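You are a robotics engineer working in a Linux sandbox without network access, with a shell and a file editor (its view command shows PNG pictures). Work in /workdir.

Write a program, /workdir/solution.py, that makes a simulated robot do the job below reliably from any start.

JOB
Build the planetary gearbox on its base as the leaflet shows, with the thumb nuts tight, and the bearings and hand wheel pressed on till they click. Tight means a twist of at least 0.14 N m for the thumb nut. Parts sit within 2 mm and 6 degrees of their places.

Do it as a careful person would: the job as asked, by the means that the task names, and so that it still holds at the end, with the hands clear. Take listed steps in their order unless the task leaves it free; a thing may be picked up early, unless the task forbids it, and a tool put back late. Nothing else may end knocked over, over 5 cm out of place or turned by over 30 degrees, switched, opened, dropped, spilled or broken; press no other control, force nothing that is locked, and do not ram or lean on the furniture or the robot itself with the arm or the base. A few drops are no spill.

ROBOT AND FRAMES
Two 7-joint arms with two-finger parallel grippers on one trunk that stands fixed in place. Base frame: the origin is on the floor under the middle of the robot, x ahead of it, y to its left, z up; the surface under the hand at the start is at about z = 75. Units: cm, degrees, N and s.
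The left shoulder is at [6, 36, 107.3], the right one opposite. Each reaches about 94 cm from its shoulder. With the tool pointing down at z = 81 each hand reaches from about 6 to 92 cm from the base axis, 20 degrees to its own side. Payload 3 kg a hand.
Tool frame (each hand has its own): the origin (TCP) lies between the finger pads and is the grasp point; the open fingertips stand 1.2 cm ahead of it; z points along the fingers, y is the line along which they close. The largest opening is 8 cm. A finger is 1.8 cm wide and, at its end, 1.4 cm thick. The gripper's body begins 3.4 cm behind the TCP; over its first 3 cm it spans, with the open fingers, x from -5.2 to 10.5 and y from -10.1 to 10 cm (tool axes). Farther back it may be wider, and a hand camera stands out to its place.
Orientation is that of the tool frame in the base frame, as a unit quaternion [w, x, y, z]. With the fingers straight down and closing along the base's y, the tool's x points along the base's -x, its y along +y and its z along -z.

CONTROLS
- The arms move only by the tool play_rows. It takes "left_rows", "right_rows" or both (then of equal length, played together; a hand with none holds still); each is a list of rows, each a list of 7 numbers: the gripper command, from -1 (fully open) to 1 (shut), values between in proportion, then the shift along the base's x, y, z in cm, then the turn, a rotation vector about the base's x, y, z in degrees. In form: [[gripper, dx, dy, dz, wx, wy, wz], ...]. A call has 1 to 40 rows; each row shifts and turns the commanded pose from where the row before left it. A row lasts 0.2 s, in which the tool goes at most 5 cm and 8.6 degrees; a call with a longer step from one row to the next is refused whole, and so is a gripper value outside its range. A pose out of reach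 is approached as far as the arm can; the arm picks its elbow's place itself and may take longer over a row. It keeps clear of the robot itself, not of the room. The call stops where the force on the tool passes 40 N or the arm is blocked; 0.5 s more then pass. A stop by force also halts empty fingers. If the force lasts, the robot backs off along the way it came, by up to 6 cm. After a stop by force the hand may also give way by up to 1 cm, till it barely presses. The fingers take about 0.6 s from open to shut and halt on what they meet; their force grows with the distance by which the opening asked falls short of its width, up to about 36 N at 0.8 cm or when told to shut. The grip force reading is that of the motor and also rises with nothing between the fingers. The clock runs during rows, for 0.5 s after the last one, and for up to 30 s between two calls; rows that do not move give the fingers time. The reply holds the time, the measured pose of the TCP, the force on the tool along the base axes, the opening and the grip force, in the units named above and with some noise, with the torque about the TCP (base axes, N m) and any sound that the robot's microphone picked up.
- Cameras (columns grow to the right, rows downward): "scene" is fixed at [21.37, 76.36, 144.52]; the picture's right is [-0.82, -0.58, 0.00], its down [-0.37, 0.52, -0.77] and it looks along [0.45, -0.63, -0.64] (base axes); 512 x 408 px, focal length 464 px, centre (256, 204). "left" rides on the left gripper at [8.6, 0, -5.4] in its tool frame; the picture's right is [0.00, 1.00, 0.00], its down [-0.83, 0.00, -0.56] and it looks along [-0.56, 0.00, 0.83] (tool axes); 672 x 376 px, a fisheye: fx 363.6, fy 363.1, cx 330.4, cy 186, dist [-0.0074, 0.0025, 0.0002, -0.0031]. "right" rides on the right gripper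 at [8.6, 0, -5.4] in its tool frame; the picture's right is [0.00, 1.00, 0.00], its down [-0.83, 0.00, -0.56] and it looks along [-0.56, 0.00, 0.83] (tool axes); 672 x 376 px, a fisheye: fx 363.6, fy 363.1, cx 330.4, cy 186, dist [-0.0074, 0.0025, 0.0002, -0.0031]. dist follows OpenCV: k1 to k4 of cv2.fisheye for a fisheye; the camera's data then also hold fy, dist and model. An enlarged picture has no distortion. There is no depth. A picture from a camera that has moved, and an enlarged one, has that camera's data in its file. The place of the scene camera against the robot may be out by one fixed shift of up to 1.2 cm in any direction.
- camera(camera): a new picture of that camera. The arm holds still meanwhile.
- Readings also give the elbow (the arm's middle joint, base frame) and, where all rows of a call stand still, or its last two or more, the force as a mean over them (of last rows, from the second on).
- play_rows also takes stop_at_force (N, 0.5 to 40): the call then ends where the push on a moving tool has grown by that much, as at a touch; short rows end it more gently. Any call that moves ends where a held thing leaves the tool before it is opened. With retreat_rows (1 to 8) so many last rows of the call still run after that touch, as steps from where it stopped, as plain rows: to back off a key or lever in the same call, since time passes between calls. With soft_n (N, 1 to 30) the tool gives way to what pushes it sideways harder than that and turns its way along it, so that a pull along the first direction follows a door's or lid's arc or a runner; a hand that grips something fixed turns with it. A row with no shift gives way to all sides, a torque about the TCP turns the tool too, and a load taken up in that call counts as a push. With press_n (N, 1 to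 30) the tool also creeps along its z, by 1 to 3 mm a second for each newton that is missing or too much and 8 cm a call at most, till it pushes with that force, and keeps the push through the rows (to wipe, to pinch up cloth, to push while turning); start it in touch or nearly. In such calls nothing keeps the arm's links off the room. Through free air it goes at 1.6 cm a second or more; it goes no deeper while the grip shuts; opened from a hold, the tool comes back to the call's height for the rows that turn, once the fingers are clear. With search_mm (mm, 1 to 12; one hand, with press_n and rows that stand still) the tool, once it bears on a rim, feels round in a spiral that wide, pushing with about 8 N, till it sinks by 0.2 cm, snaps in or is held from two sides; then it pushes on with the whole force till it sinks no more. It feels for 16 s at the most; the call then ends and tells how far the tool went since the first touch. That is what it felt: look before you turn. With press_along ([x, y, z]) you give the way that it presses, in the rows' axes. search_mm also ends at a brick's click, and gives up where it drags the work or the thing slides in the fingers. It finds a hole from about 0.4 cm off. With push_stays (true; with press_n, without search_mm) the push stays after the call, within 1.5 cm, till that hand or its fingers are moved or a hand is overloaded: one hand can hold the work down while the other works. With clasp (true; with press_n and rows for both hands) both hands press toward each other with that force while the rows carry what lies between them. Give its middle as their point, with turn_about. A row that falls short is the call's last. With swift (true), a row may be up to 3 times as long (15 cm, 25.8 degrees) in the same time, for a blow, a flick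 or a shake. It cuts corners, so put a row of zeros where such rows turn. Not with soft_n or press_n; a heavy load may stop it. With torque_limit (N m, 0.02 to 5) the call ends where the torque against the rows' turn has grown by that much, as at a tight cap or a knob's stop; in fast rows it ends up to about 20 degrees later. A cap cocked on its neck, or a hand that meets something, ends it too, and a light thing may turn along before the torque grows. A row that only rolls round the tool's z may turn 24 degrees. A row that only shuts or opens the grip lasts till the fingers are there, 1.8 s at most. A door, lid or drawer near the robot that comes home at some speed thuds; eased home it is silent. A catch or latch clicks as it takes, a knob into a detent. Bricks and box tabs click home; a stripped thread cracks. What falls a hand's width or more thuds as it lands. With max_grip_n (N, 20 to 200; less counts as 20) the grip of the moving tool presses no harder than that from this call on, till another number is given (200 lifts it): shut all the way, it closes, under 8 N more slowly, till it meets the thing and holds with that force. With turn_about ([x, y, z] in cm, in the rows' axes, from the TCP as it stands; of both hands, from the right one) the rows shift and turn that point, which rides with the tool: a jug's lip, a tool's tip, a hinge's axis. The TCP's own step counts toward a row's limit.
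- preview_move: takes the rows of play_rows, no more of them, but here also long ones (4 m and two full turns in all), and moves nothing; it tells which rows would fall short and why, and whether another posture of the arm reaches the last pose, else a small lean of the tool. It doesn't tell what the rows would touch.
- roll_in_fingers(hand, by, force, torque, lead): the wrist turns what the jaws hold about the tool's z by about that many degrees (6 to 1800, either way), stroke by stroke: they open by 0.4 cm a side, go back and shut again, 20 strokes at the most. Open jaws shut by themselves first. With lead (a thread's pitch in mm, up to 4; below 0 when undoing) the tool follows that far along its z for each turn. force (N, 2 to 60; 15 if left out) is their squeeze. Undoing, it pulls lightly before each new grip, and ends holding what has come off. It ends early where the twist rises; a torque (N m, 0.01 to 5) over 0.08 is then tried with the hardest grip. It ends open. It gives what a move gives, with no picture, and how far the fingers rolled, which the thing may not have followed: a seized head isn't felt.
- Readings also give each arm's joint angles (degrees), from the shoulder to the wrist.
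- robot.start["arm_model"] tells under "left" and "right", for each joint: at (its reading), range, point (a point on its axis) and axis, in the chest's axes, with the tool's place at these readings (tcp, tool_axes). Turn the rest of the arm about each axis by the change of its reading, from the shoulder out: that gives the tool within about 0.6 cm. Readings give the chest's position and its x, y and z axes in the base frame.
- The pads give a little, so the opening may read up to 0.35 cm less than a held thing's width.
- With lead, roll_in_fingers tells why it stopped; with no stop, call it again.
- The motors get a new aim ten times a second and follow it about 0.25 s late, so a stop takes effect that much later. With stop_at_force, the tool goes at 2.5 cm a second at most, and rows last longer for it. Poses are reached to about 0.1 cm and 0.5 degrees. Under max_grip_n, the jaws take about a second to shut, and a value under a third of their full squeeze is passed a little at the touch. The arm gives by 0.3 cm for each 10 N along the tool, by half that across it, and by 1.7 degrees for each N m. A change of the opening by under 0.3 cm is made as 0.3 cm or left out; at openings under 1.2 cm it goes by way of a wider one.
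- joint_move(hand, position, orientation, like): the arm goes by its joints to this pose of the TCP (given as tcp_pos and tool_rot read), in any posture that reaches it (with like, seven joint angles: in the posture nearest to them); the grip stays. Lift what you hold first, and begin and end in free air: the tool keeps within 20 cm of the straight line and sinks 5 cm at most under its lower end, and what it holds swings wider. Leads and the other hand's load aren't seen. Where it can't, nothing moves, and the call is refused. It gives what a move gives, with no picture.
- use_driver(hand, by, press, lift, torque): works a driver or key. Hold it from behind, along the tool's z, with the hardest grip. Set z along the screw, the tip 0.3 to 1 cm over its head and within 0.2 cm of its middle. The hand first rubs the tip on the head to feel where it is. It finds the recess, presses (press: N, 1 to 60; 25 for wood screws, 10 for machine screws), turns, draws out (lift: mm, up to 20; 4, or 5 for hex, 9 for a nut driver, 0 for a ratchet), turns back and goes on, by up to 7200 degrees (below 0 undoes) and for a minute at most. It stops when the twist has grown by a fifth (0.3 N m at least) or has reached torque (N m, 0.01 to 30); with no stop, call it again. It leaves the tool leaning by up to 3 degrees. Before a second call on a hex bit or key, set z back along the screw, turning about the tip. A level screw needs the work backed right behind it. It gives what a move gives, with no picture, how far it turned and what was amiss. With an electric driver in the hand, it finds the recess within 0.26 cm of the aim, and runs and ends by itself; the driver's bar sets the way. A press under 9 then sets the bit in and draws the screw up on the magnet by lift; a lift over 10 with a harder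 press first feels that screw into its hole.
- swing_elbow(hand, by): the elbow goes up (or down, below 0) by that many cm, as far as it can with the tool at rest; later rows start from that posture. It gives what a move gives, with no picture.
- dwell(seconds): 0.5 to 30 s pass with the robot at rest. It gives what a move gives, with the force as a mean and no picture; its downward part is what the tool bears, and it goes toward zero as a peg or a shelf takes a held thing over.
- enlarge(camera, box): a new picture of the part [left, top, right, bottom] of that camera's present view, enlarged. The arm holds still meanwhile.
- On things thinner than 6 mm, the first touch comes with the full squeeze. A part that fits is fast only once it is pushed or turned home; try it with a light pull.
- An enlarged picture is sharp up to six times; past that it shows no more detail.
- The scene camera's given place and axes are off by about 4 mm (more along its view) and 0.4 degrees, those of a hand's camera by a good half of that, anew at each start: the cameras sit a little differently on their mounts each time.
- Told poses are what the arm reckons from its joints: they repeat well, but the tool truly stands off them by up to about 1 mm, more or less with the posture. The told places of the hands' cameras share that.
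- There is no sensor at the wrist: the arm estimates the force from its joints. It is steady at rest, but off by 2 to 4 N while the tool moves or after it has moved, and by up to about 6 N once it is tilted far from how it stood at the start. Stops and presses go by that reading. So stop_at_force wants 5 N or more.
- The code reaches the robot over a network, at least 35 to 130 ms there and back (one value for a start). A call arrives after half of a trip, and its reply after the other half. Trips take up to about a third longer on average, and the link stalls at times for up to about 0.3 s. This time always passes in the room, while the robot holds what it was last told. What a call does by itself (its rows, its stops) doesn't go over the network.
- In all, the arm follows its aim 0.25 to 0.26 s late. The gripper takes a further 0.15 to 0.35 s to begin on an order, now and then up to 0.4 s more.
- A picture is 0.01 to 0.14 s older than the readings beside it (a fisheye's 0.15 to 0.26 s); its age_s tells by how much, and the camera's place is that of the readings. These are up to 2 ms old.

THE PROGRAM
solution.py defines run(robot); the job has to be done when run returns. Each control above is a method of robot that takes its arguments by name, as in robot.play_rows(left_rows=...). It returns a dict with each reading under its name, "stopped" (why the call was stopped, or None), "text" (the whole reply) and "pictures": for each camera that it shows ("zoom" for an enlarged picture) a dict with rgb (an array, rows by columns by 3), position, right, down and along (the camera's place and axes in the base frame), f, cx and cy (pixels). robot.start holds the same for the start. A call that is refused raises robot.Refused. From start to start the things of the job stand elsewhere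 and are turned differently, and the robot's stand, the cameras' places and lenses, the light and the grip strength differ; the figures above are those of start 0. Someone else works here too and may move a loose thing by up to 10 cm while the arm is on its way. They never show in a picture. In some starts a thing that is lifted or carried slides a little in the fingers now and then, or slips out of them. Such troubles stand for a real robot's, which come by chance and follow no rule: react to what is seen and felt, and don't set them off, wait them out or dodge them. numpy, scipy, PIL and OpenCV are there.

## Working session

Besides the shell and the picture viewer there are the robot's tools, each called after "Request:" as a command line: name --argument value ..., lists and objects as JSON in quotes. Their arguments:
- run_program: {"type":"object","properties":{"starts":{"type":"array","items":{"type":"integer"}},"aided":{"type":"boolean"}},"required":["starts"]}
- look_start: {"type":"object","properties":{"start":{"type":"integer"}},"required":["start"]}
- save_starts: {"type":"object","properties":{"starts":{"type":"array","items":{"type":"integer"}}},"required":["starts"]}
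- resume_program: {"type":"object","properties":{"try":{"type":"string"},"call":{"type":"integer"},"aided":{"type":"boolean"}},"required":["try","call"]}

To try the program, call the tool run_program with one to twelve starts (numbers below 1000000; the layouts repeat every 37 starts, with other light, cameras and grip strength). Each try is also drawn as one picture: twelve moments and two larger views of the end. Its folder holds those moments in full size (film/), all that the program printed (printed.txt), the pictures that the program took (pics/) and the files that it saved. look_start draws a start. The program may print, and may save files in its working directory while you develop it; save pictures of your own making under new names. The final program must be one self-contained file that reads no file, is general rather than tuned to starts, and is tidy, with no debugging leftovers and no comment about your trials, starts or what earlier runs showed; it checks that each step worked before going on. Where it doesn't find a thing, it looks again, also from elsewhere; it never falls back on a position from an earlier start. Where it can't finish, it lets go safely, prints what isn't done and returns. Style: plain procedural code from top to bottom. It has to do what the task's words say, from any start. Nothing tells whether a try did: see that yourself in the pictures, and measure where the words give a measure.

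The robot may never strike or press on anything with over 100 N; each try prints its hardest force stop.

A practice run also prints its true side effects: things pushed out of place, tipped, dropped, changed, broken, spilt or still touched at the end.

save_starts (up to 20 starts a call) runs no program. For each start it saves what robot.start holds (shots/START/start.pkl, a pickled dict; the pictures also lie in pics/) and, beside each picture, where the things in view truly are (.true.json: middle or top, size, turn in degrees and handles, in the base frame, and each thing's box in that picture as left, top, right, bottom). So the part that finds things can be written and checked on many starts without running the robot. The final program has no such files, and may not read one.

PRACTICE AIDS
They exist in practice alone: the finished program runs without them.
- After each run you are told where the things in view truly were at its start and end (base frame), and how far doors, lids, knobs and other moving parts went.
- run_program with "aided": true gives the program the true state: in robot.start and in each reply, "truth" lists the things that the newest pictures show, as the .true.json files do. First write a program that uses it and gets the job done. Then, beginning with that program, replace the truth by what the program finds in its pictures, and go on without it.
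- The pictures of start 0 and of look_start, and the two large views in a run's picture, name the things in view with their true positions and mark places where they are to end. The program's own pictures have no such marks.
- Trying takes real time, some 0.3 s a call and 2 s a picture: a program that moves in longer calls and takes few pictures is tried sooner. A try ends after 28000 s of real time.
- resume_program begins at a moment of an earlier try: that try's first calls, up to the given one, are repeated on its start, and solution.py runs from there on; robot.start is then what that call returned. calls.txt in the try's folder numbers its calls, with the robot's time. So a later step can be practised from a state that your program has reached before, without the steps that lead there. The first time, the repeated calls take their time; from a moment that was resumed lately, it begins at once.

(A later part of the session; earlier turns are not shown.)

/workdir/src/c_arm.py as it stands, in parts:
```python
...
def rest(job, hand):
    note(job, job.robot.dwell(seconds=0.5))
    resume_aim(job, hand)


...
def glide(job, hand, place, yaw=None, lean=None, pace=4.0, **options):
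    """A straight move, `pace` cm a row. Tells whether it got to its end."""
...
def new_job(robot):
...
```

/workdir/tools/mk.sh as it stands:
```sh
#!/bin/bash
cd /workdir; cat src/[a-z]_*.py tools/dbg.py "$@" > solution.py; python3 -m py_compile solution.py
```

```bash
cd /workdir; ls runs; ls -l --time-style=full-iso runs/*/film.png | tail -12
```

```text
002_start1
003_start0
004_start0
005_start0
006_start0
007_start0
008_start0
009_start0
010_start0
011_start0
012_start0
013_start1
013_start10
013_start11
013_start12
013_start2
013_start3
013_start4
013_start5
013_start6
013_start7
013_start8
013_start9
-rw-r--r-- 1 agent agent 1132452 1970-01-01 00:00:00.000000000 +0000 runs/013_start1/film.png
-rw-r--r-- 1 agent agent 1194003 1970-01-01 00:00:00.000000000 +0000 runs/013_start10/film.png
-rw-r--r-- 1 agent agent 1098503 1970-01-01 00:00:00.000000000 +0000 runs/013_start11/film.png
-rw-r--r-- 1 agent agent 1155243 1970-01-01 00:00:00.000000000 +0000 runs/013_start12/film.png
-rw-r--r-- 1 agent agent 1143252 1970-01-01 00:00:00.000000000 +0000 runs/013_start2/film.png
-rw-r--r-- 1 agent agent 1152447 1970-01-01 00:00:00.000000000 +0000 runs/013_start3/film.png
-rw-r--r-- 1 agent agent 1133610 1970-01-01 00:00:00.000000000 +0000 runs/013_start4/film.png
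-rw-r--r-- 1 agent agent 1111685 1970-01-01 00:00:00.000000000 +0000 runs/013_start5/film.png
-rw-r--r-- 1 agent agent 1121152 1970-01-01 00:00:00.000000000 +0000 runs/013_start6/film.png
-rw-r--r-- 1 agent agent 1174341 1970-01-01 00:00:00.000000000 +0000 runs/013_start7/film.png
-rw-r--r-- 1 agent agent 1181860 1970-01-01 00:00:00.000000000 +0000 runs/013_start8/film.png
-rw-r--r-- 1 agent agent 1154833 1970-01-01 00:00:00.000000000 +0000 runs/013_start9/film.png
```

```bash
cd /workdir; f=""; for s in 4 6 9 10; do f="$f $(ls runs/013_start$s/pics/*zoom.png | tr '\n' ' ')"; done; python3 - $f <<'E'
import sys,cv2,numpy as np
fs=sys.argv[1:]
rows=[]
for i in range(0,len(fs),4):
    a=[cv2.imread(f) for f in fs[i:i+4]]
    rows.append(np.hstack([a[2],a[3],a[0],a[1]]))
cv2.imwrite('tmp/s.png',cv2.resize(np.vstack(rows),None,fx=0.66,fy=0.66,interpolation=cv2.INTER_AREA))
E
cat runs/013_start4/pics/*zoom.json
```

```text
{"position": [51.37, 34.09, 111.45], "right": [-0.0014, 1.0, -0.0004], "down": [0.827, 0.0014, 0.5621], "along": [0.5621, 0.0005, -0.827], "f": 397.4, "cx": 589.0, "cy": 330.9, "age_s": 0.207}{"position": [51.37, 34.09, 111.45], "right": [-0.0014, 1.0, -0.0004], "down": [0.827, 0.0014, 0.5621], "along": [0.5621, 0.0005, -0.827], "f": 382.1, "cx": 64.7, "cy": 330.9, "age_s": 0.19}{"position": [51.38, -20.07, 111.53], "right": [-0.0007, 1.0, 0.0006], "down": [0.8268, 0.0002, 0.5625], "along": [0.5625, 0.0009, -0.8268], "f": 397.4, "cx": 589.0, "cy": 330.9, "age_s": 0.192}{"position": [51.38, -20.07, 111.53], "right": [-0.0006, 1.0, 0.0006], "down": [0.8268, 0.0002, 0.5625], "along": [0.5625, 0.0009, -0.8268], "f": 382.1, "cx": 64.7, "cy": 330.9, "age_s": 0.212}
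```

View /workdir/tmp/s.png

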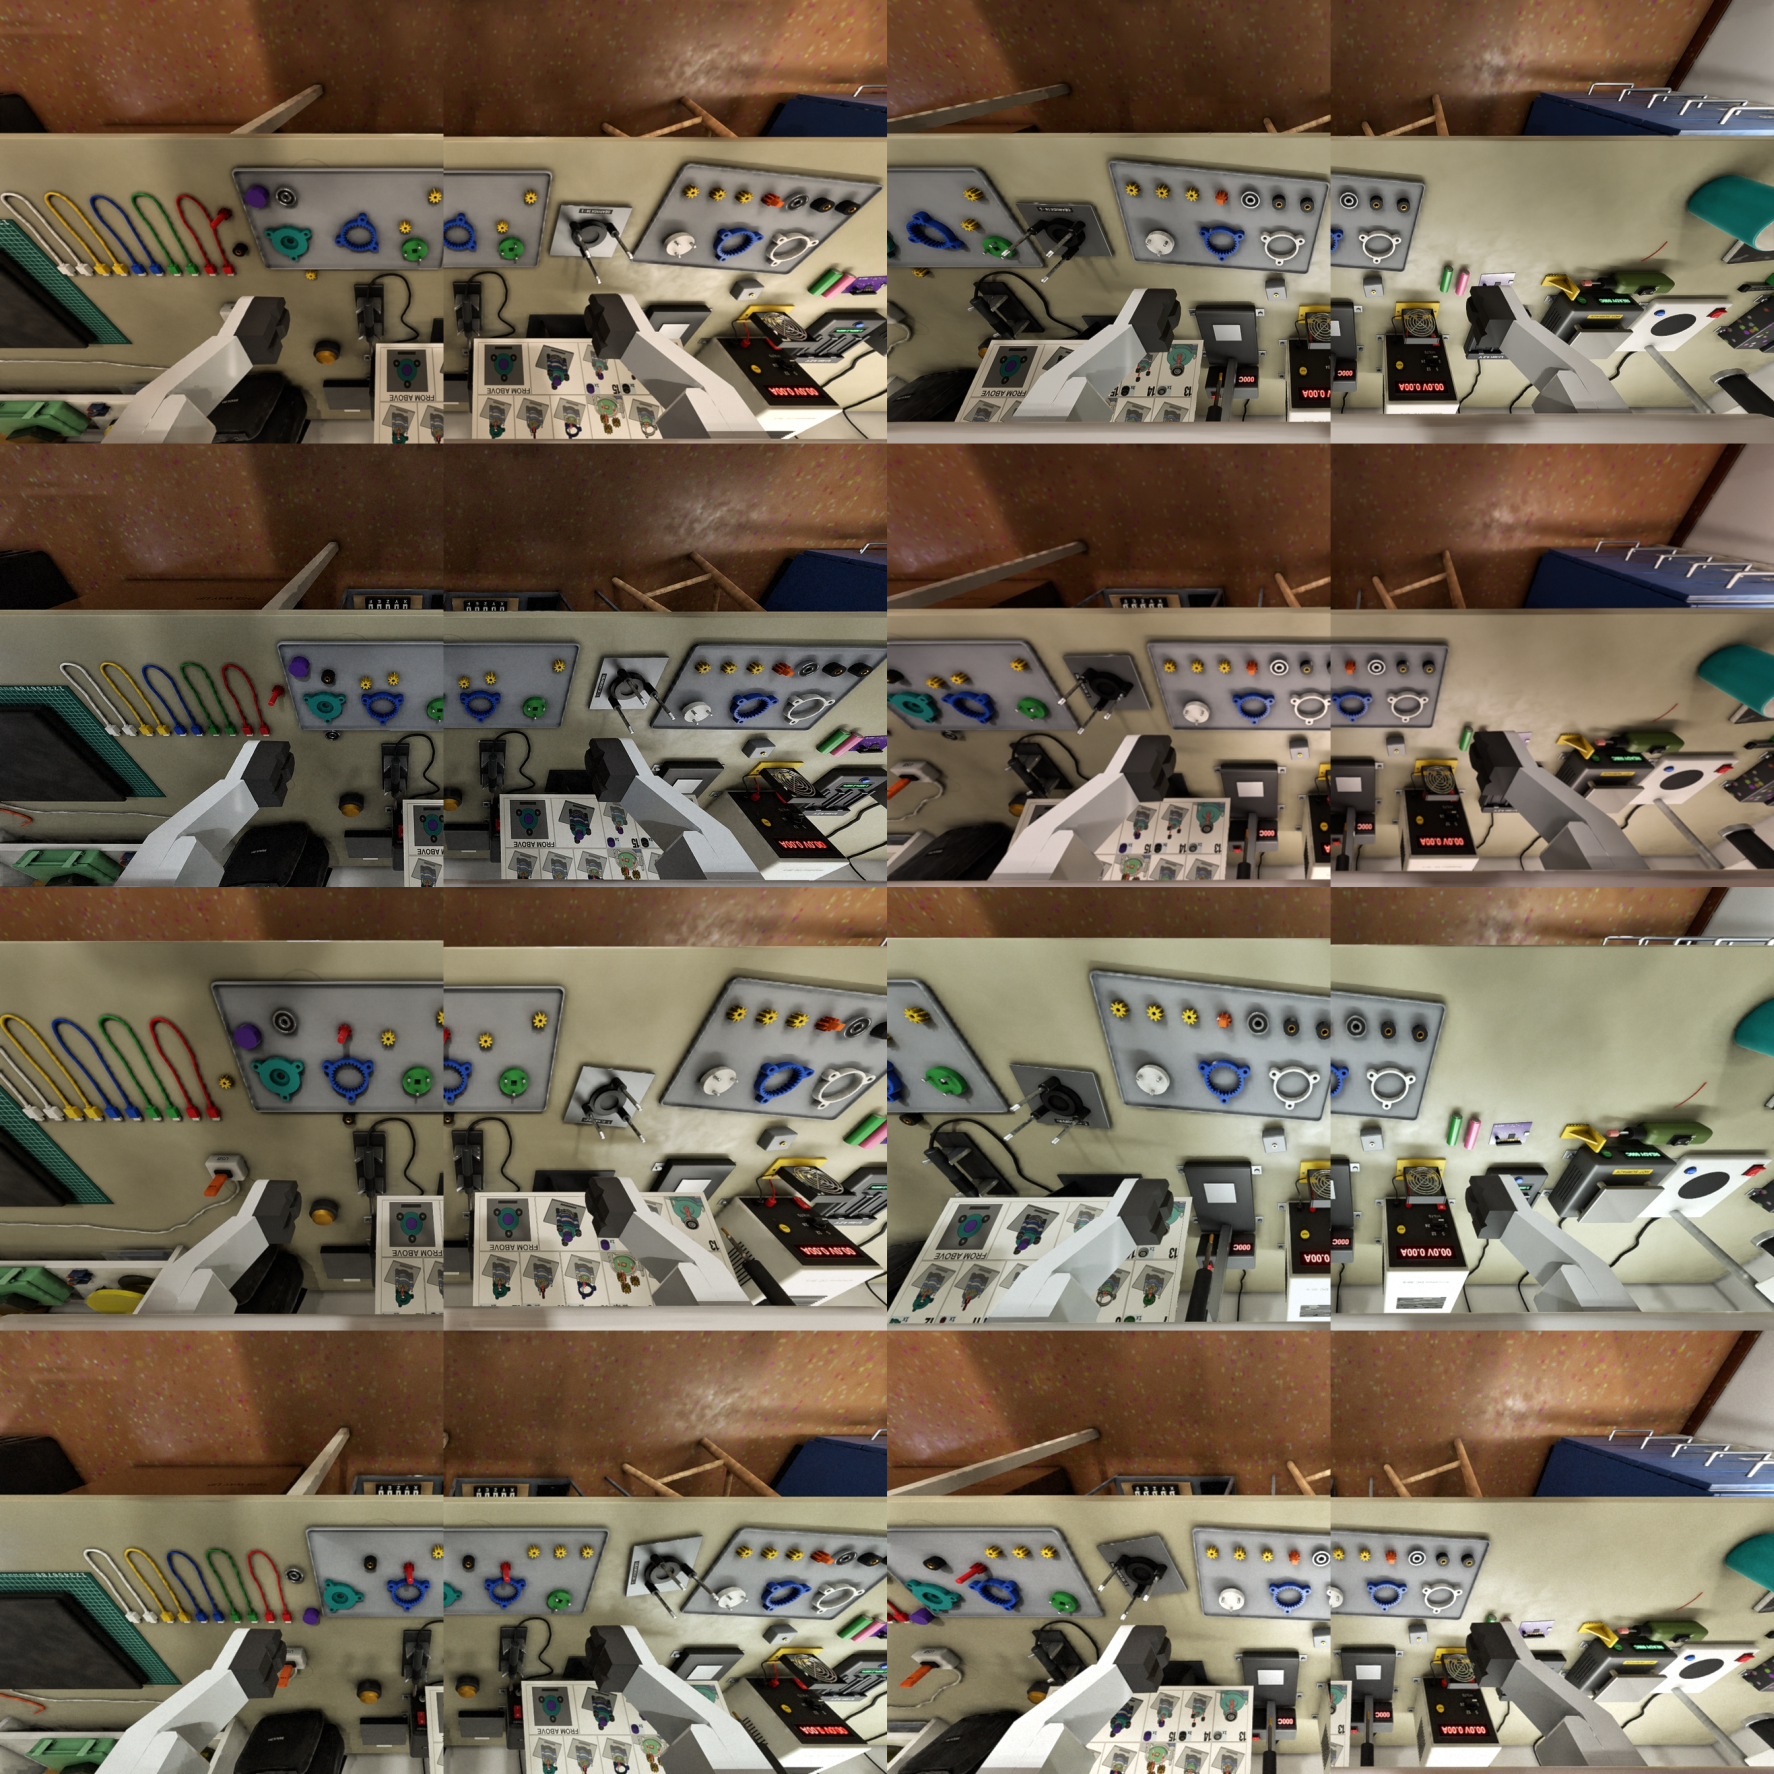

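```bash
cd /workdir; rm -rf runs/013_start*/film; cat > tools/e8.py <<'E'
def run(robot):
    job=new_job(robot)
    for h,y in (('left',24),('left',50),('right',-3),('right',-31)):
        glide(job,h,[59,y,106],0,0); rest(job,h)
        robot.enlarge(camera=h,box=[170,0,490,320])
E
tools/mk.sh tools/e8.py
```

```text
(no output)
```

Request:
run_program --starts '[0,4,6,9,10,13,14,15,16,17,18,19]'

```text
start 0: the program ran to its end; ended at 14 s after 12 calls; force stops 0; side effects: none; picture: runs/014_start0/film.png
truly, at the start (base frame, cm): gearbox base middle [81.6, 14.0, 79.4], turned -20.0 degrees; output carrier middle [74.4, 32.2, 76.9], turned -97.0 degrees; upper carrier middle [74.4, -2.4, 76.4], turned 73.0 degrees; planet gear middle [65.3, 39.2, 76.0], turned -97.0 degrees; planet gear middle [64.8, 34.8, 76.0], turned -80.0 degrees; planet gear middle [64.3, 30.3, 76.0], turned -63.0 degrees; ring gear middle [75.4, 42.6, 76.0], turned -97.0 degrees; planet gear middle [66.0, 2.0, 76.0], turned -90.0 degrees; planet gear middle [66.0, -2.5, 76.0], turned -73.0 degrees; planet gear middle [66.0, -7.0, 76.0], turned -56.0 degrees; ring gear middle [75.7, -11.5, 76.0], turned -90.0 degrees; sun gear middle [65.8, 43.7, 76.5], turned -97.0 degrees; input gear middle [66.0, -11.5, 77.5], turned -90.0 degrees; spacer ring middle [76.6, 53.1, 76.0], turned -97.0 degrees; gearbox cover middle [75.7, -22.0, 75.9], turned -90.0 degrees; large bearing middle [66.4, 48.2, 75.8], turned -97.0 degrees
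truly, at the end (base frame, cm): gearbox base middle [81.6, 14.0, 79.4], turned -20.0 degrees; output carrier middle [74.4, 32.2, 76.9], turned -97.0 degrees; upper carrier middle [74.4, -2.4, 76.4], turned 73.0 degrees; planet gear middle [65.3, 39.2, 76.0], turned -97.0 degrees; planet gear middle [64.8, 34.8, 76.0], turned -80.0 degrees; planet gear middle [64.3, 30.3, 76.0], turned -63.0 degrees; ring gear middle [75.4, 42.6, 76.0], turned -97.0 degrees; planet gear middle [66.0, 2.0, 76.0], turned -90.0 degrees; planet gear middle [66.0, -2.5, 76.0], turned -73.0 degrees; planet gear middle [66.0, -7.0, 76.0], turned -56.0 degrees; ring gear middle [75.7, -11.5, 76.0], turned -90.0 degrees; sun gear middle [65.8, 43.7, 76.5], turned -97.0 degrees; input gear middle [66.0, -11.5, 77.5], turned -90.0 degrees; spacer ring middle [76.6, 53.1, 76.0], turned -97.0 degrees; gearbox cover middle [75.7, -22.0, 75.9], turned -90.0 degrees; large bearing middle [66.4, 48.2, 75.8], turned -97.0 degrees

start 4: the program ran to its end; ended at 16 s after 12 calls; force stops 0; side effects: none; picture: runs/014_start4/film.png
truly, at the start (base frame, cm): gearbox base middle [78.5, -2.0, 79.4], turned -92.0 degrees; output carrier middle [80.1, 14.0, 76.9], turned -96.0 degrees; upper carrier middle [81.8, -15.5, 76.4], turned -173.0 degrees; planet gear middle [71.0, 21.0, 76.0], turned -96.0 degrees; planet gear middle [70.5, 16.5, 76.0], turned -79.0 degrees; planet gear middle [70.1, 12.1, 76.0], turned -62.0 degrees; ring gear middle [81.1, 24.5, 76.0], turned -96.0 degrees; planet gear middle [71.0, -13.0, 76.0], turned -90.0 degrees; planet gear middle [88.3, -34.8, 75.6], turned -20.0 degrees; planet gear middle [76.8, -17.3, 76.0], turned -7.0 degrees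; ring gear middle [78.0, -25.0, 76.0], turned 77.0 degrees; sun gear middle [71.5, 25.5, 76.5], turned -96.0 degrees; input gear middle [74.7, -46.7, 77.1], turned 14.0 degrees; spacer ring middle [82.2, 34.9, 76.0], turned -96.0 degrees; gearbox cover middle [80.7, -37.0, 75.9], turned -90.0 degrees; large bearing middle [72.0, 30.0, 75.8], turned -96.0 degrees
truly, at the end (base frame, cm): gearbox base middle [78.5, -2.0, 79.4], turned -92.0 degrees; output carrier middle [80.1, 14.0, 76.9], turned -96.0 degrees; upper carrier middle [81.8, -15.5, 76.4], turned -173.0 degrees; planet gear middle [71.0, 21.0, 76.0], turned -96.0 degrees; planet gear middle [70.5, 16.5, 76.0], turned -79.0 degrees; planet gear middle [70.1, 12.1, 76.0], turned -62.0 degrees; ring gear middle [81.1, 24.5, 76.0], turned -96.0 degrees; planet gear middle [71.0, -13.0, 76.0], turned -90.0 degrees; planet gear middle [88.3, -34.8, 75.6], turned -20.0 degrees; planet gear middle [76.8, -17.3, 76.0], turned -7.0 degrees; ring gear middle [78.0, -25.0, 76.0], turned 77.0 degrees; sun gear middle [71.5, 25.5, 76.5], turned -96.0 degrees; input gear middle [74.7, -46.7, 77.1], turned 14.0 degrees; spacer ring middle [82.2, 34.9, 76.0], turned -96.0 degrees; gearbox cover middle [80.7, -37.0, 75.9], turned -90.0 degrees; large bearing middle [72.0, 30.0, 75.8], turned -96.0 degrees

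start 6: the program ran to its end; ended at 16 s after 12 calls; force stops 0; side effects: none; picture: runs/014_start6/film.png
truly, at the start (base frame, cm): gearbox base middle [80.5, 5.0, 79.4], turned 1.0 degrees; output carrier middle [86.2, 19.5, 76.9], turned -91.0 degrees; upper carrier middle [85.8, -11.0, 76.4], turned -90.0 degrees; planet gear middle [76.5, 25.6, 76.0], turned -91.0 degrees; planet gear middle [76.4, 21.1, 76.0], turned -74.0 degrees; planet gear middle [76.4, 16.6, 76.0], turned -57.0 degrees; ring gear middle [86.2, 30.0, 76.0], turned -91.0 degrees; planet gear middle [76.0, -8.0, 76.0], turned -90.0 degrees; planet gear middle [79.6, -24.3, 76.0], turned -26.0 degrees; planet gear middle [78.7, -19.6, 76.0], turned 7.0 degrees; ring gear middle [85.7, -21.5, 76.0], turned -90.0 degrees; sun gear middle [76.6, 30.1, 76.5], turned -91.0 degrees; input gear middle [81.7, -40.1, 77.1], turned -32.0 degrees; spacer ring middle [86.4, 40.5, 76.0], turned -91.0 degrees; gearbox cover middle [85.7, -32.0, 75.9], turned -90.0 degrees; large bearing middle [76.7, 34.6, 75.8], turned -91.0 degrees
truly, at the end (base frame, cm): gearbox base middle [80.5, 5.0, 79.4], turned 1.0 degrees; output carrier middle [86.2, 19.5, 76.9], turned -91.0 degrees; upper carrier middle [85.8, -11.0, 76.4], turned -90.0 degrees; planet gear middle [76.5, 25.6, 76.0], turned -91.0 degrees; planet gear middle [76.4, 21.1, 76.0], turned -74.0 degrees; planet gear middle [76.4, 16.6, 76.0], turned -57.0 degrees; ring gear middle [86.2, 30.0, 76.0], turned -91.0 degrees; planet gear middle [76.0, -8.0, 76.0], turned -90.0 degrees; planet gear middle [79.6, -24.3, 76.0], turned -26.0 degrees; planet gear middle [78.7, -19.6, 76.0], turned 7.0 degrees; ring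 gear middle [85.7, -21.5, 76.0], turned -90.0 degrees; sun gear middle [76.6, 30.1, 76.5], turned -91.0 degrees; input gear middle [81.7, -40.1, 77.1], turned -32.0 degrees; spacer ring middle [86.4, 40.5, 76.0], turned -91.0 degrees; gearbox cover middle [85.7, -32.0, 75.9], turned -90.0 degrees; large bearing middle [76.7, 34.6, 75.8], turned -91.0 degrees

start 9: the program ran to its end; ended at 16 s after 12 calls; force stops 0; side effects: none; picture: runs/014_start9/film.png
truly, at the start (base frame, cm): gearbox base middle [74.3, 0.0, 79.4], turned 83.0 degrees; output carrier middle [70.2, 15.9, 76.9], turned -96.0 degrees; upper carrier middle [70.8, -16.0, 76.4], turned -90.0 degrees; planet gear middle [61.1, 22.9, 76.0], turned -96.0 degrees; planet gear middle [60.7, 18.4, 76.0], turned -79.0 degrees; planet gear middle [60.2, 13.9, 76.0], turned -62.0 degrees; ring gear middle [71.2, 26.3, 76.0], turned -96.0 degrees; planet gear middle [61.0, -13.0, 76.0], turned -90.0 degrees; planet gear middle [63.9, -20.5, 76.0], turned -39.0 degrees; planet gear middle [71.1, -45.9, 75.6], turned 79.0 degrees; ring gear middle [70.7, -26.5, 76.0], turned -90.0 degrees; sun gear middle [61.6, 27.3, 76.5], turned -96.0 degrees; input gear middle [63.0, -26.5, 77.5], turned -120.0 degrees; spacer ring middle [72.3, 36.8, 76.0], turned -96.0 degrees; gearbox cover middle [70.7, -37.0, 75.9], turned -90.0 degrees; large bearing middle [62.1, 31.8, 75.8], turned -96.0 degrees
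truly, at the end (base frame, cm): gearbox base middle [74.3, 0.0, 79.4], turned 83.0 degrees; output carrier middle [70.2, 15.9, 76.9], turned -96.0 degrees; upper carrier middle [70.8, -16.0, 76.4], turned -90.0 degrees; planet gear middle [61.1, 22.9, 76.0], turned -96.0 degrees; planet gear middle [60.7, 18.4, 76.0], turned -79.0 degrees; planet gear middle [60.2, 13.9, 76.0], turned -62.0 degrees; ring gear middle [71.2, 26.3, 76.0], turned -96.0 degrees; planet gear middle [61.0, -13.0, 76.0], turned -90.0 degrees; planet gear middle [63.9, -20.5, 76.0], turned -39.0 degrees; planet gear middle [71.1, -45.9, 75.6], turned 79.0 degrees; ring gear middle [70.7, -26.5, 76.0], turned -90.0 degrees; sun gear middle [61.6, 27.3, 76.5], turned -96.0 degrees; input gear middle [63.0, -26.5, 77.5], turned -120.0 degrees; spacer ring middle [72.3, 36.8, 76.0], turned -96.0 degrees; gearbox cover middle [70.7, -37.0, 75.9], turned -90.0 degrees; large bearing middle [62.1, 31.8, 75.8], turned -96.0 degrees

start 10: the program ran to its end; ended at 14 s after 12 calls; force stops 0; side effects: none; picture: runs/014_start10/film.png
truly, at the start (base frame, cm): gearbox base middle [80.0, 11.4, 79.4], turned 11.0 degrees; output carrier middle [86.1, 26.1, 76.9], turned -94.0 degrees; upper carrier middle [87.5, -5.8, 76.4], turned -114.0 degrees; planet gear middle [76.7, 32.8, 76.0], turned -94.0 degrees; planet gear middle [76.4, 28.3, 76.0], turned -77.0 degrees; planet gear middle [76.1, 23.8, 76.0], turned -60.0 degrees; ring gear middle [86.7, 36.6, 76.0], turned -94.0 degrees; planet gear middle [76.0, -3.0, 76.0], turned -90.0 degrees; planet gear middle [76.0, -7.5, 76.0], turned -73.0 degrees; planet gear middle [76.0, -12.0, 76.0], turned -56.0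 degrees; ring gear middle [85.7, -16.5, 76.0], turned -90.0 degrees; sun gear middle [77.0, 37.2, 76.5], turned -94.0 degrees; input gear middle [79.4, -16.6, 77.5], turned -125.0 degrees; spacer ring middle [87.4, 47.1, 76.0], turned -94.0 degrees; gearbox cover middle [86.1, -28.4, 75.9], turned -1.0 degrees; large bearing middle [77.3, 41.7, 75.8], turned -94.0 degrees
truly, at the end (base frame, cm): gearbox base middle [80.0, 11.4, 79.4], turned 11.0 degrees; output carrier middle [86.1, 26.1, 76.9], turned -94.0 degrees; upper carrier middle [87.5, -5.8, 76.4], turned -114.0 degrees; planet gear middle [76.7, 32.8, 76.0], turned -94.0 degrees; planet gear middle [76.4, 28.3, 76.0], turned -77.0 degrees; planet gear middle [76.1, 23.8, 76.0], turned -60.0 degrees; ring gear middle [86.7, 36.6, 76.0], turned -94.0 degrees; planet gear middle [76.0, -3.0, 76.0], turned -90.0 degrees; planet gear middle [76.0, -7.5, 76.0], turned -73.0 degrees; planet gear middle [76.0, -12.0, 76.0], turned -56.0 degrees; ring gear middle [85.7, -16.5, 76.0], turned -90.0 degrees; sun gear middle [77.0, 37.2, 76.5], turned -94.0 degrees; input gear middle [79.4, -16.6, 77.5], turned -125.0 degrees; spacer ring middle [87.4, 47.1, 76.0], turned -94.0 degrees; gearbox cover middle [86.1, -28.4, 75.9], turned -1.0 degrees; large bearing middle [77.3, 41.7, 75.8], turned -94.0 degrees

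start 13: the program ran to its end; ended at 13 s after 12 calls; force stops 0; side effects: none; picture: runs/014_start13/film.png
truly, at the start (base frame, cm): gearbox base middle [76.9, 10.6, 79.4], turned -23.0 degrees; output carrier middle [78.1, 26.5, 76.9], turned -91.0 degrees; upper carrier middle [78.7, -5.6, 76.4], turned -135.0 degrees; planet gear middle [68.4, 32.6, 76.0], turned -91.0 degrees; planet gear middle [68.4, 28.1, 76.0], turned -74.0 degrees; planet gear middle [68.3, 23.6, 76.0], turned -57.0 degrees; ring gear middle [78.1, 37.0, 76.0], turned -91.0 degrees; planet gear middle [71.0, -3.0, 76.0], turned -90.0 degrees; planet gear middle [71.0, -7.5, 76.0], turned -73.0 degrees; planet gear middle [71.0, -12.0, 76.0], turned -56.0 degrees; ring gear middle [80.7, -16.5, 76.0], turned -90.0 degrees; sun gear middle [68.5, 37.1, 76.5], turned -91.0 degrees; input gear middle [71.3, -36.4, 77.1], turned 124.0 degrees; spacer ring middle [78.3, 47.5, 76.0], turned -91.0 degrees; gearbox cover middle [80.7, -27.0, 75.9], turned -90.0 degrees; large bearing middle [68.5, 41.6, 75.8], turned -91.0 degrees
truly, at the end (base frame, cm): gearbox base middle [76.9, 10.6, 79.4], turned -23.0 degrees; output carrier middle [78.1, 26.5, 76.9], turned -91.0 degrees; upper carrier middle [78.7, -5.6, 76.4], turned -135.0 degrees; planet gear middle [68.4, 32.6, 76.0], turned -91.0 degrees; planet gear middle [68.4, 28.1, 76.0], turned -74.0 degrees; planet gear middle [68.3, 23.6, 76.0], turned -57.0 degrees; ring gear middle [78.1, 37.0, 76.0], turned -91.0 degrees; planet gear middle [71.0, -3.0, 76.0], turned -90.0 degrees; planet gear middle [71.0, -7.5, 76.0], turned -73.0 degrees; planet gear middle [71.0, -12.0, 76.0], turned -56.0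 degrees; ring gear middle [80.7, -16.5, 76.0], turned -90.0 degrees; sun gear middle [68.5, 37.1, 76.5], turned -91.0 degrees; input gear middle [71.3, -36.4, 77.1], turned 124.0 degrees; spacer ring middle [78.3, 47.5, 76.0], turned -91.0 degrees; gearbox cover middle [80.7, -27.0, 75.9], turned -90.0 degrees; large bearing middle [68.5, 41.6, 75.8], turned -91.0 degrees

start 14: the program ran to its end; ended at 13 s after 12 calls; force stops 0; side effects: none; picture: runs/014_start14/film.png
truly, at the start (base frame, cm): gearbox base middle [75.4, 15.3, 79.4], turned 84.0 degrees; output carrier middle [77.3, 31.4, 76.9], turned -87.0 degrees; upper carrier middle [76.0, -3.2, 76.4], turned 66.0 degrees; planet gear middle [67.2, 36.8, 76.0], turned -87.0 degrees; planet gear middle [67.4, 32.3, 76.0], turned -70.0 degrees; planet gear middle [67.7, 27.8, 76.0], turned -53.0 degrees; ring gear middle [76.6, 41.8, 76.0], turned -87.0 degrees; planet gear middle [66.0, 2.0, 76.0], turned -90.0 degrees; planet gear middle [67.5, -3.2, 76.0], turned 1.0 degrees; planet gear middle [66.0, -7.0, 76.0], turned -56.0 degrees; ring gear middle [75.7, -11.5, 76.0], turned -90.0 degrees; sun gear middle [66.9, 41.3, 76.5], turned -87.0 degrees; input gear middle [69.2, -15.4, 77.5], turned -117.0 degrees; spacer ring middle [76.0, 52.3, 76.0], turned -87.0 degrees; gearbox cover middle [75.7, -22.0, 75.9], turned -90.0 degrees; large bearing middle [66.7, 45.8, 75.8], turned -87.0 degrees
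truly, at the end (base frame, cm): gearbox base middle [75.4, 15.3, 79.4], turned 84.0 degrees; output carrier middle [77.3, 31.4, 76.9], turned -87.0 degrees; upper carrier middle [76.0, -3.2, 76.4], turned 66.0 degrees; planet gear middle [67.2, 36.8, 76.0], turned -87.0 degrees; planet gear middle [67.4, 32.3, 76.0], turned -70.0 degrees; planet gear middle [67.7, 27.8, 76.0], turned -53.0 degrees; ring gear middle [76.6, 41.8, 76.0], turned -87.0 degrees; planet gear middle [66.0, 2.0, 76.0], turned -90.0 degrees; planet gear middle [67.5, -3.2, 76.0], turned 1.0 degrees; planet gear middle [66.0, -7.0, 76.0], turned -56.0 degrees; ring gear middle [75.7, -11.5, 76.0], turned -90.0 degrees; sun gear middle [66.9, 41.3, 76.5], turned -87.0 degrees; input gear middle [69.2, -15.4, 77.5], turned -117.0 degrees; spacer ring middle [76.0, 52.3, 76.0], turned -87.0 degrees; gearbox cover middle [75.7, -22.0, 75.9], turned -90.0 degrees; large bearing middle [66.7, 45.8, 75.8], turned -87.0 degrees

start 15: the program ran to its end; ended at 14 s after 12 calls; force stops 0; side effects: none; picture: runs/014_start15/film.png
truly, at the start (base frame, cm): gearbox base middle [77.5, 21.0, 79.4], turned -86.0 degrees; output carrier middle [75.3, 35.8, 76.9], turned -89.0 degrees; upper carrier middle [77.3, 3.1, 76.4], turned -111.0 degrees; planet gear middle [65.4, 41.7, 76.0], turned -89.0 degrees; planet gear middle [65.5, 37.2, 76.0], turned -72.0 degrees; planet gear middle [65.5, 32.7, 76.0], turned -55.0 degrees; ring gear middle [75.0, 46.3, 76.0], turned -89.0 degrees; planet gear middle [66.2, 7.1, 76.0], turned -89.0 degrees; planet gear middle [66.3, 2.6, 76.0], turned -72.0 degrees; planet gear middle [67.9, -1.5, 76.0], turned 130.0 degrees;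 ring gear middle [76.1, -6.2, 76.0], turned -89.0 degrees; sun gear middle [65.4, 46.2, 76.5], turned -89.0 degrees; input gear middle [66.8, -26.1, 77.1], turned -90.0 degrees; spacer ring middle [75.0, 56.8, 76.0], turned -89.0 degrees; gearbox cover middle [76.3, -16.7, 75.9], turned -89.0 degrees; large bearing middle [65.3, 50.7, 75.8], turned -89.0 degrees
truly, at the end (base frame, cm): gearbox base middle [77.5, 21.0, 79.4], turned -86.0 degrees; output carrier middle [75.3, 35.8, 76.9], turned -89.0 degrees; upper carrier middle [77.3, 3.1, 76.4], turned -111.0 degrees; planet gear middle [65.4, 41.7, 76.0], turned -89.0 degrees; planet gear middle [65.5, 37.2, 76.0], turned -72.0 degrees; planet gear middle [65.5, 32.7, 76.0], turned -55.0 degrees; ring gear middle [75.0, 46.3, 76.0], turned -89.0 degrees; planet gear middle [66.2, 7.1, 76.0], turned -89.0 degrees; planet gear middle [66.3, 2.6, 76.0], turned -72.0 degrees; planet gear middle [67.9, -1.5, 76.0], turned 130.0 degrees; ring gear middle [76.1, -6.2, 76.0], turned -89.0 degrees; sun gear middle [65.4, 46.2, 76.5], turned -89.0 degrees; input gear middle [66.8, -26.1, 77.1], turned -90.0 degrees; spacer ring middle [75.0, 56.8, 76.0], turned -89.0 degrees; gearbox cover middle [76.3, -16.7, 75.9], turned -89.0 degrees; large bearing middle [65.3, 50.7, 75.8], turned -89.0 degrees

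start 16: the program ran to its end; ended at 14 s after 12 calls; force stops 0; side effects: none; picture: runs/014_start16/film.png
truly, at the start (base frame, cm): gearbox base middle [80.3, 10.6, 79.4], turned -10.0 degrees; output carrier middle [84.3, 28.6, 76.9], turned -89.0 degrees; upper carrier middle [85.8, -6.0, 76.4], turned -90.0 degrees; planet gear middle [74.4, 34.4, 76.0], turned -89.0 degrees; planet gear middle [74.5, 29.9, 76.0], turned -72.0 degrees; planet gear middle [74.6, 25.4, 76.0], turned -55.0 degrees; ring gear middle [84.0, 39.1, 76.0], turned -89.0 degrees; planet gear middle [76.0, -3.0, 76.0], turned -90.0 degrees; planet gear middle [76.0, -16.8, 76.0], turned 47.0 degrees; planet gear middle [80.0, -8.3, 76.0], turned -5.0 degrees; ring gear middle [85.7, -16.5, 76.0], turned -90.0 degrees; sun gear middle [74.3, 38.9, 76.5], turned -89.0 degrees; input gear middle [93.0, -29.8, 77.1], turned -140.0 degrees; spacer ring middle [83.8, 49.6, 76.0], turned -89.0 degrees; gearbox cover middle [85.7, -27.0, 75.9], turned -90.0 degrees; large bearing middle [74.3, 43.4, 75.8], turned -89.0 degrees
truly, at the end (base frame, cm): gearbox base middle [80.3, 10.6, 79.4], turned -10.0 degrees; output carrier middle [84.3, 28.6, 76.9], turned -89.0 degrees; upper carrier middle [85.8, -6.0, 76.4], turned -90.0 degrees; planet gear middle [74.4, 34.4, 76.0], turned -89.0 degrees; planet gear middle [74.5, 29.9, 76.0], turned -72.0 degrees; planet gear middle [74.6, 25.4, 76.0], turned -55.0 degrees; ring gear middle [84.0, 39.1, 76.0], turned -89.0 degrees; planet gear middle [76.0, -3.0, 76.0], turned -90.0 degrees; planet gear middle [76.0, -16.8, 76.0], turned 47.0 degrees; planet gear middle [80.0, -8.3, 76.0], turned -5.0 degrees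; ring gear middle [85.7, -16.5, 76.0], turned -90.0 degrees; sun gear middle [74.3, 38.9, 76.5], turned -89.0 degrees; input gear middle [93.0, -29.8, 77.1], turned -140.0 degrees; spacer ring middle [83.8, 49.6, 76.0], turned -89.0 degrees; gearbox cover middle [85.7, -27.0, 75.9], turned -90.0 degrees; large bearing middle [74.3, 43.4, 75.8], turned -89.0 degrees

start 17: the program ran to its end; ended at 14 s after 12 calls; force stops 0; side effects: none; picture: runs/014_start17/film.png
truly, at the start (base frame, cm): gearbox base middle [74.8, 5.1, 79.4], turned -148.0 degrees; output carrier middle [71.1, 22.4, 76.9], turned -91.0 degrees; upper carrier middle [70.8, -11.0, 76.4], turned -90.0 degrees; planet gear middle [61.4, 28.5, 76.0], turned -91.0 degrees; planet gear middle [61.4, 24.0, 76.0], turned -74.0 degrees; planet gear middle [61.3, 19.5, 76.0], turned -57.0 degrees; ring gear middle [71.2, 32.9, 76.0], turned -91.0 degrees; planet gear middle [61.0, -8.0, 76.0], turned -90.0 degrees; planet gear middle [61.0, -12.5, 76.0], turned -73.0 degrees; planet gear middle [63.4, -19.4, 76.0], turned -33.0 degrees; ring gear middle [70.7, -21.5, 76.0], turned -90.0 degrees; sun gear middle [61.5, 33.0, 76.5], turned -91.0 degrees; input gear middle [65.6, -12.6, 77.5], turned 178.0 degrees; spacer ring middle [71.3, 43.4, 76.0], turned -91.0 degrees; gearbox cover middle [70.7, -32.0, 75.9], turned -90.0 degrees; large bearing middle [61.6, 37.5, 75.8], turned -91.0 degrees
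truly, at the end (base frame, cm): gearbox base middle [74.8, 5.1, 79.4], turned -148.0 degrees; output carrier middle [71.1, 22.4, 76.9], turned -91.0 degrees; upper carrier middle [70.8, -11.0, 76.4], turned -90.0 degrees; planet gear middle [61.4, 28.5, 76.0], turned -91.0 degrees; planet gear middle [61.4, 24.0, 76.0], turned -74.0 degrees; planet gear middle [61.3, 19.5, 76.0], turned -57.0 degrees; ring gear middle [71.2, 32.9, 76.0], turned -91.0 degrees; planet gear middle [61.0, -8.0, 76.0], turned -90.0 degrees; planet gear middle [61.0, -12.5, 76.0], turned -73.0 degrees; planet gear middle [63.4, -19.4, 76.0], turned -33.0 degrees; ring gear middle [70.7, -21.5, 76.0], turned -90.0 degrees; sun gear middle [61.5, 33.0, 76.5], turned -91.0 degrees; input gear middle [65.6, -12.6, 77.5], turned 178.0 degrees; spacer ring middle [71.3, 43.4, 76.0], turned -91.0 degrees; gearbox cover middle [70.7, -32.0, 75.9], turned -90.0 degrees; large bearing middle [61.6, 37.5, 75.8], turned -91.0 degrees

start 18: the program ran to its end; ended at 13 s after 12 calls; force stops 0; side effects: none; picture: runs/014_start18/film.png
truly, at the start (base frame, cm): gearbox base middle [80.1, 10.1, 79.4], turned -173.0 degrees; output carrier middle [79.2, 26.1, 76.9], turned -98.0 degrees; upper carrier middle [83.9, -8.0, 76.4], turned 1.0 degrees; planet gear middle [70.3, 33.4, 76.0], turned -98.0 degrees; planet gear middle [69.7, 29.0, 76.0], turned -81.0 degrees; planet gear middle [69.0, 24.5, 76.0], turned -64.0 degrees; ring gear middle [80.6, 36.5, 76.0], turned -98.0 degrees; planet gear middle [71.0, -3.0, 76.0], turned -90.0 degrees; planet gear middle [76.5, -7.5, 76.0], turned -44.0 degrees; planet gear middle [73.9, -29.1, 76.0], turned 87.0 degrees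; ring gear middle [80.7, -16.5, 76.0], turned -90.0 degrees; sun gear middle [71.0, 37.9, 76.5], turned -98.0 degrees; input gear middle [73.8, -25.2, 77.5], turned 5.0 degrees; spacer ring middle [82.1, 46.9, 76.0], turned -98.0 degrees; gearbox cover middle [80.7, -27.0, 75.9], turned -90.0 degrees; large bearing middle [71.7, 42.4, 75.8], turned -98.0 degrees
truly, at the end (base frame, cm): gearbox base middle [80.1, 10.1, 79.4], turned -173.0 degrees; output carrier middle [79.2, 26.1, 76.9], turned -98.0 degrees; upper carrier middle [83.9, -8.0, 76.4], turned 1.0 degrees; planet gear middle [70.3, 33.4, 76.0], turned -98.0 degrees; planet gear middle [69.7, 29.0, 76.0], turned -81.0 degrees; planet gear middle [69.0, 24.5, 76.0], turned -64.0 degrees; ring gear middle [80.6, 36.5, 76.0], turned -98.0 degrees; planet gear middle [71.0, -3.0, 76.0], turned -90.0 degrees; planet gear middle [76.5, -7.5, 76.0], turned -44.0 degrees; planet gear middle [73.9, -29.1, 76.0], turned 87.0 degrees; ring gear middle [80.7, -16.5, 76.0], turned -90.0 degrees; sun gear middle [71.0, 37.9, 76.5], turned -98.0 degrees; input gear middle [73.8, -25.2, 77.5], turned 5.0 degrees; spacer ring middle [82.1, 46.9, 76.0], turned -98.0 degrees; gearbox cover middle [80.7, -27.0, 75.9], turned -90.0 degrees; large bearing middle [71.7, 42.4, 75.8], turned -98.0 degrees

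start 19: the program ran to its end; ended at 13 s after 12 calls; force stops 0; side effects: none; picture: runs/014_start19/film.png
truly, at the start (base frame, cm): gearbox base middle [76.9, 13.9, 79.4], turned -77.0 degrees; output carrier middle [81.4, 29.5, 76.9], turned -91.0 degrees; upper carrier middle [77.4, -1.7, 76.4], turned -81.0 degrees; planet gear middle [71.7, 35.6, 76.0], turned -91.0 degrees; planet gear middle [71.6, 31.1, 76.0], turned -74.0 degrees; planet gear middle [71.6, 26.6, 76.0], turned -57.0 degrees; ring gear middle [81.4, 40.0, 76.0], turned -91.0 degrees; planet gear middle [71.0, 2.0, 76.0], turned -90.0 degrees; planet gear middle [88.1, -16.4, 75.6], turned -5.0 degrees; planet gear middle [82.3, -18.5, 76.0], turned 14.0 degrees; ring gear middle [80.7, -11.5, 76.0], turned -90.0 degrees; sun gear middle [71.7, 40.1, 76.5], turned -91.0 degrees; input gear middle [71.0, -11.5, 77.5], turned -90.0 degrees; spacer ring middle [81.5, 50.5, 76.0], turned -91.0 degrees; gearbox cover middle [74.5, -23.0, 75.9], turned -8.0 degrees; large bearing middle [71.8, 44.7, 75.8], turned -91.0 degrees
truly, at the end (base frame, cm): gearbox base middle [76.9, 13.9, 79.4], turned -77.0 degrees; output carrier middle [81.4, 29.5, 76.9], turned -91.0 degrees; upper carrier middle [77.4, -1.7, 76.4], turned -81.0 degrees; planet gear middle [71.7, 35.6, 76.0], turned -91.0 degrees; planet gear middle [71.6, 31.1, 76.0], turned -74.0 degrees; planet gear middle [71.6, 26.6, 76.0], turned -57.0 degrees; ring gear middle [81.4, 40.0, 76.0], turned -91.0 degrees; planet gear middle [71.0, 2.0, 76.0], turned -90.0 degrees; planet gear middle [88.1, -16.4, 75.6], turned -5.0 degrees; planet gear middle [82.3, -18.5, 76.0], turned 14.0 degrees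; ring gear middle [80.7, -11.5, 76.0], turned -90.0 degrees; sun gear middle [71.7, 40.1, 76.5], turned -91.0 degrees; input gear middle [71.0, -11.5, 77.5], turned -90.0 degrees; spacer ring middle [81.5, 50.5, 76.0], turned -91.0 degrees; gearbox cover middle [74.5, -23.0, 75.9], turned -8.0 degrees; large bearing middle [71.8, 44.7, 75.8], turned -91.0 degrees
```

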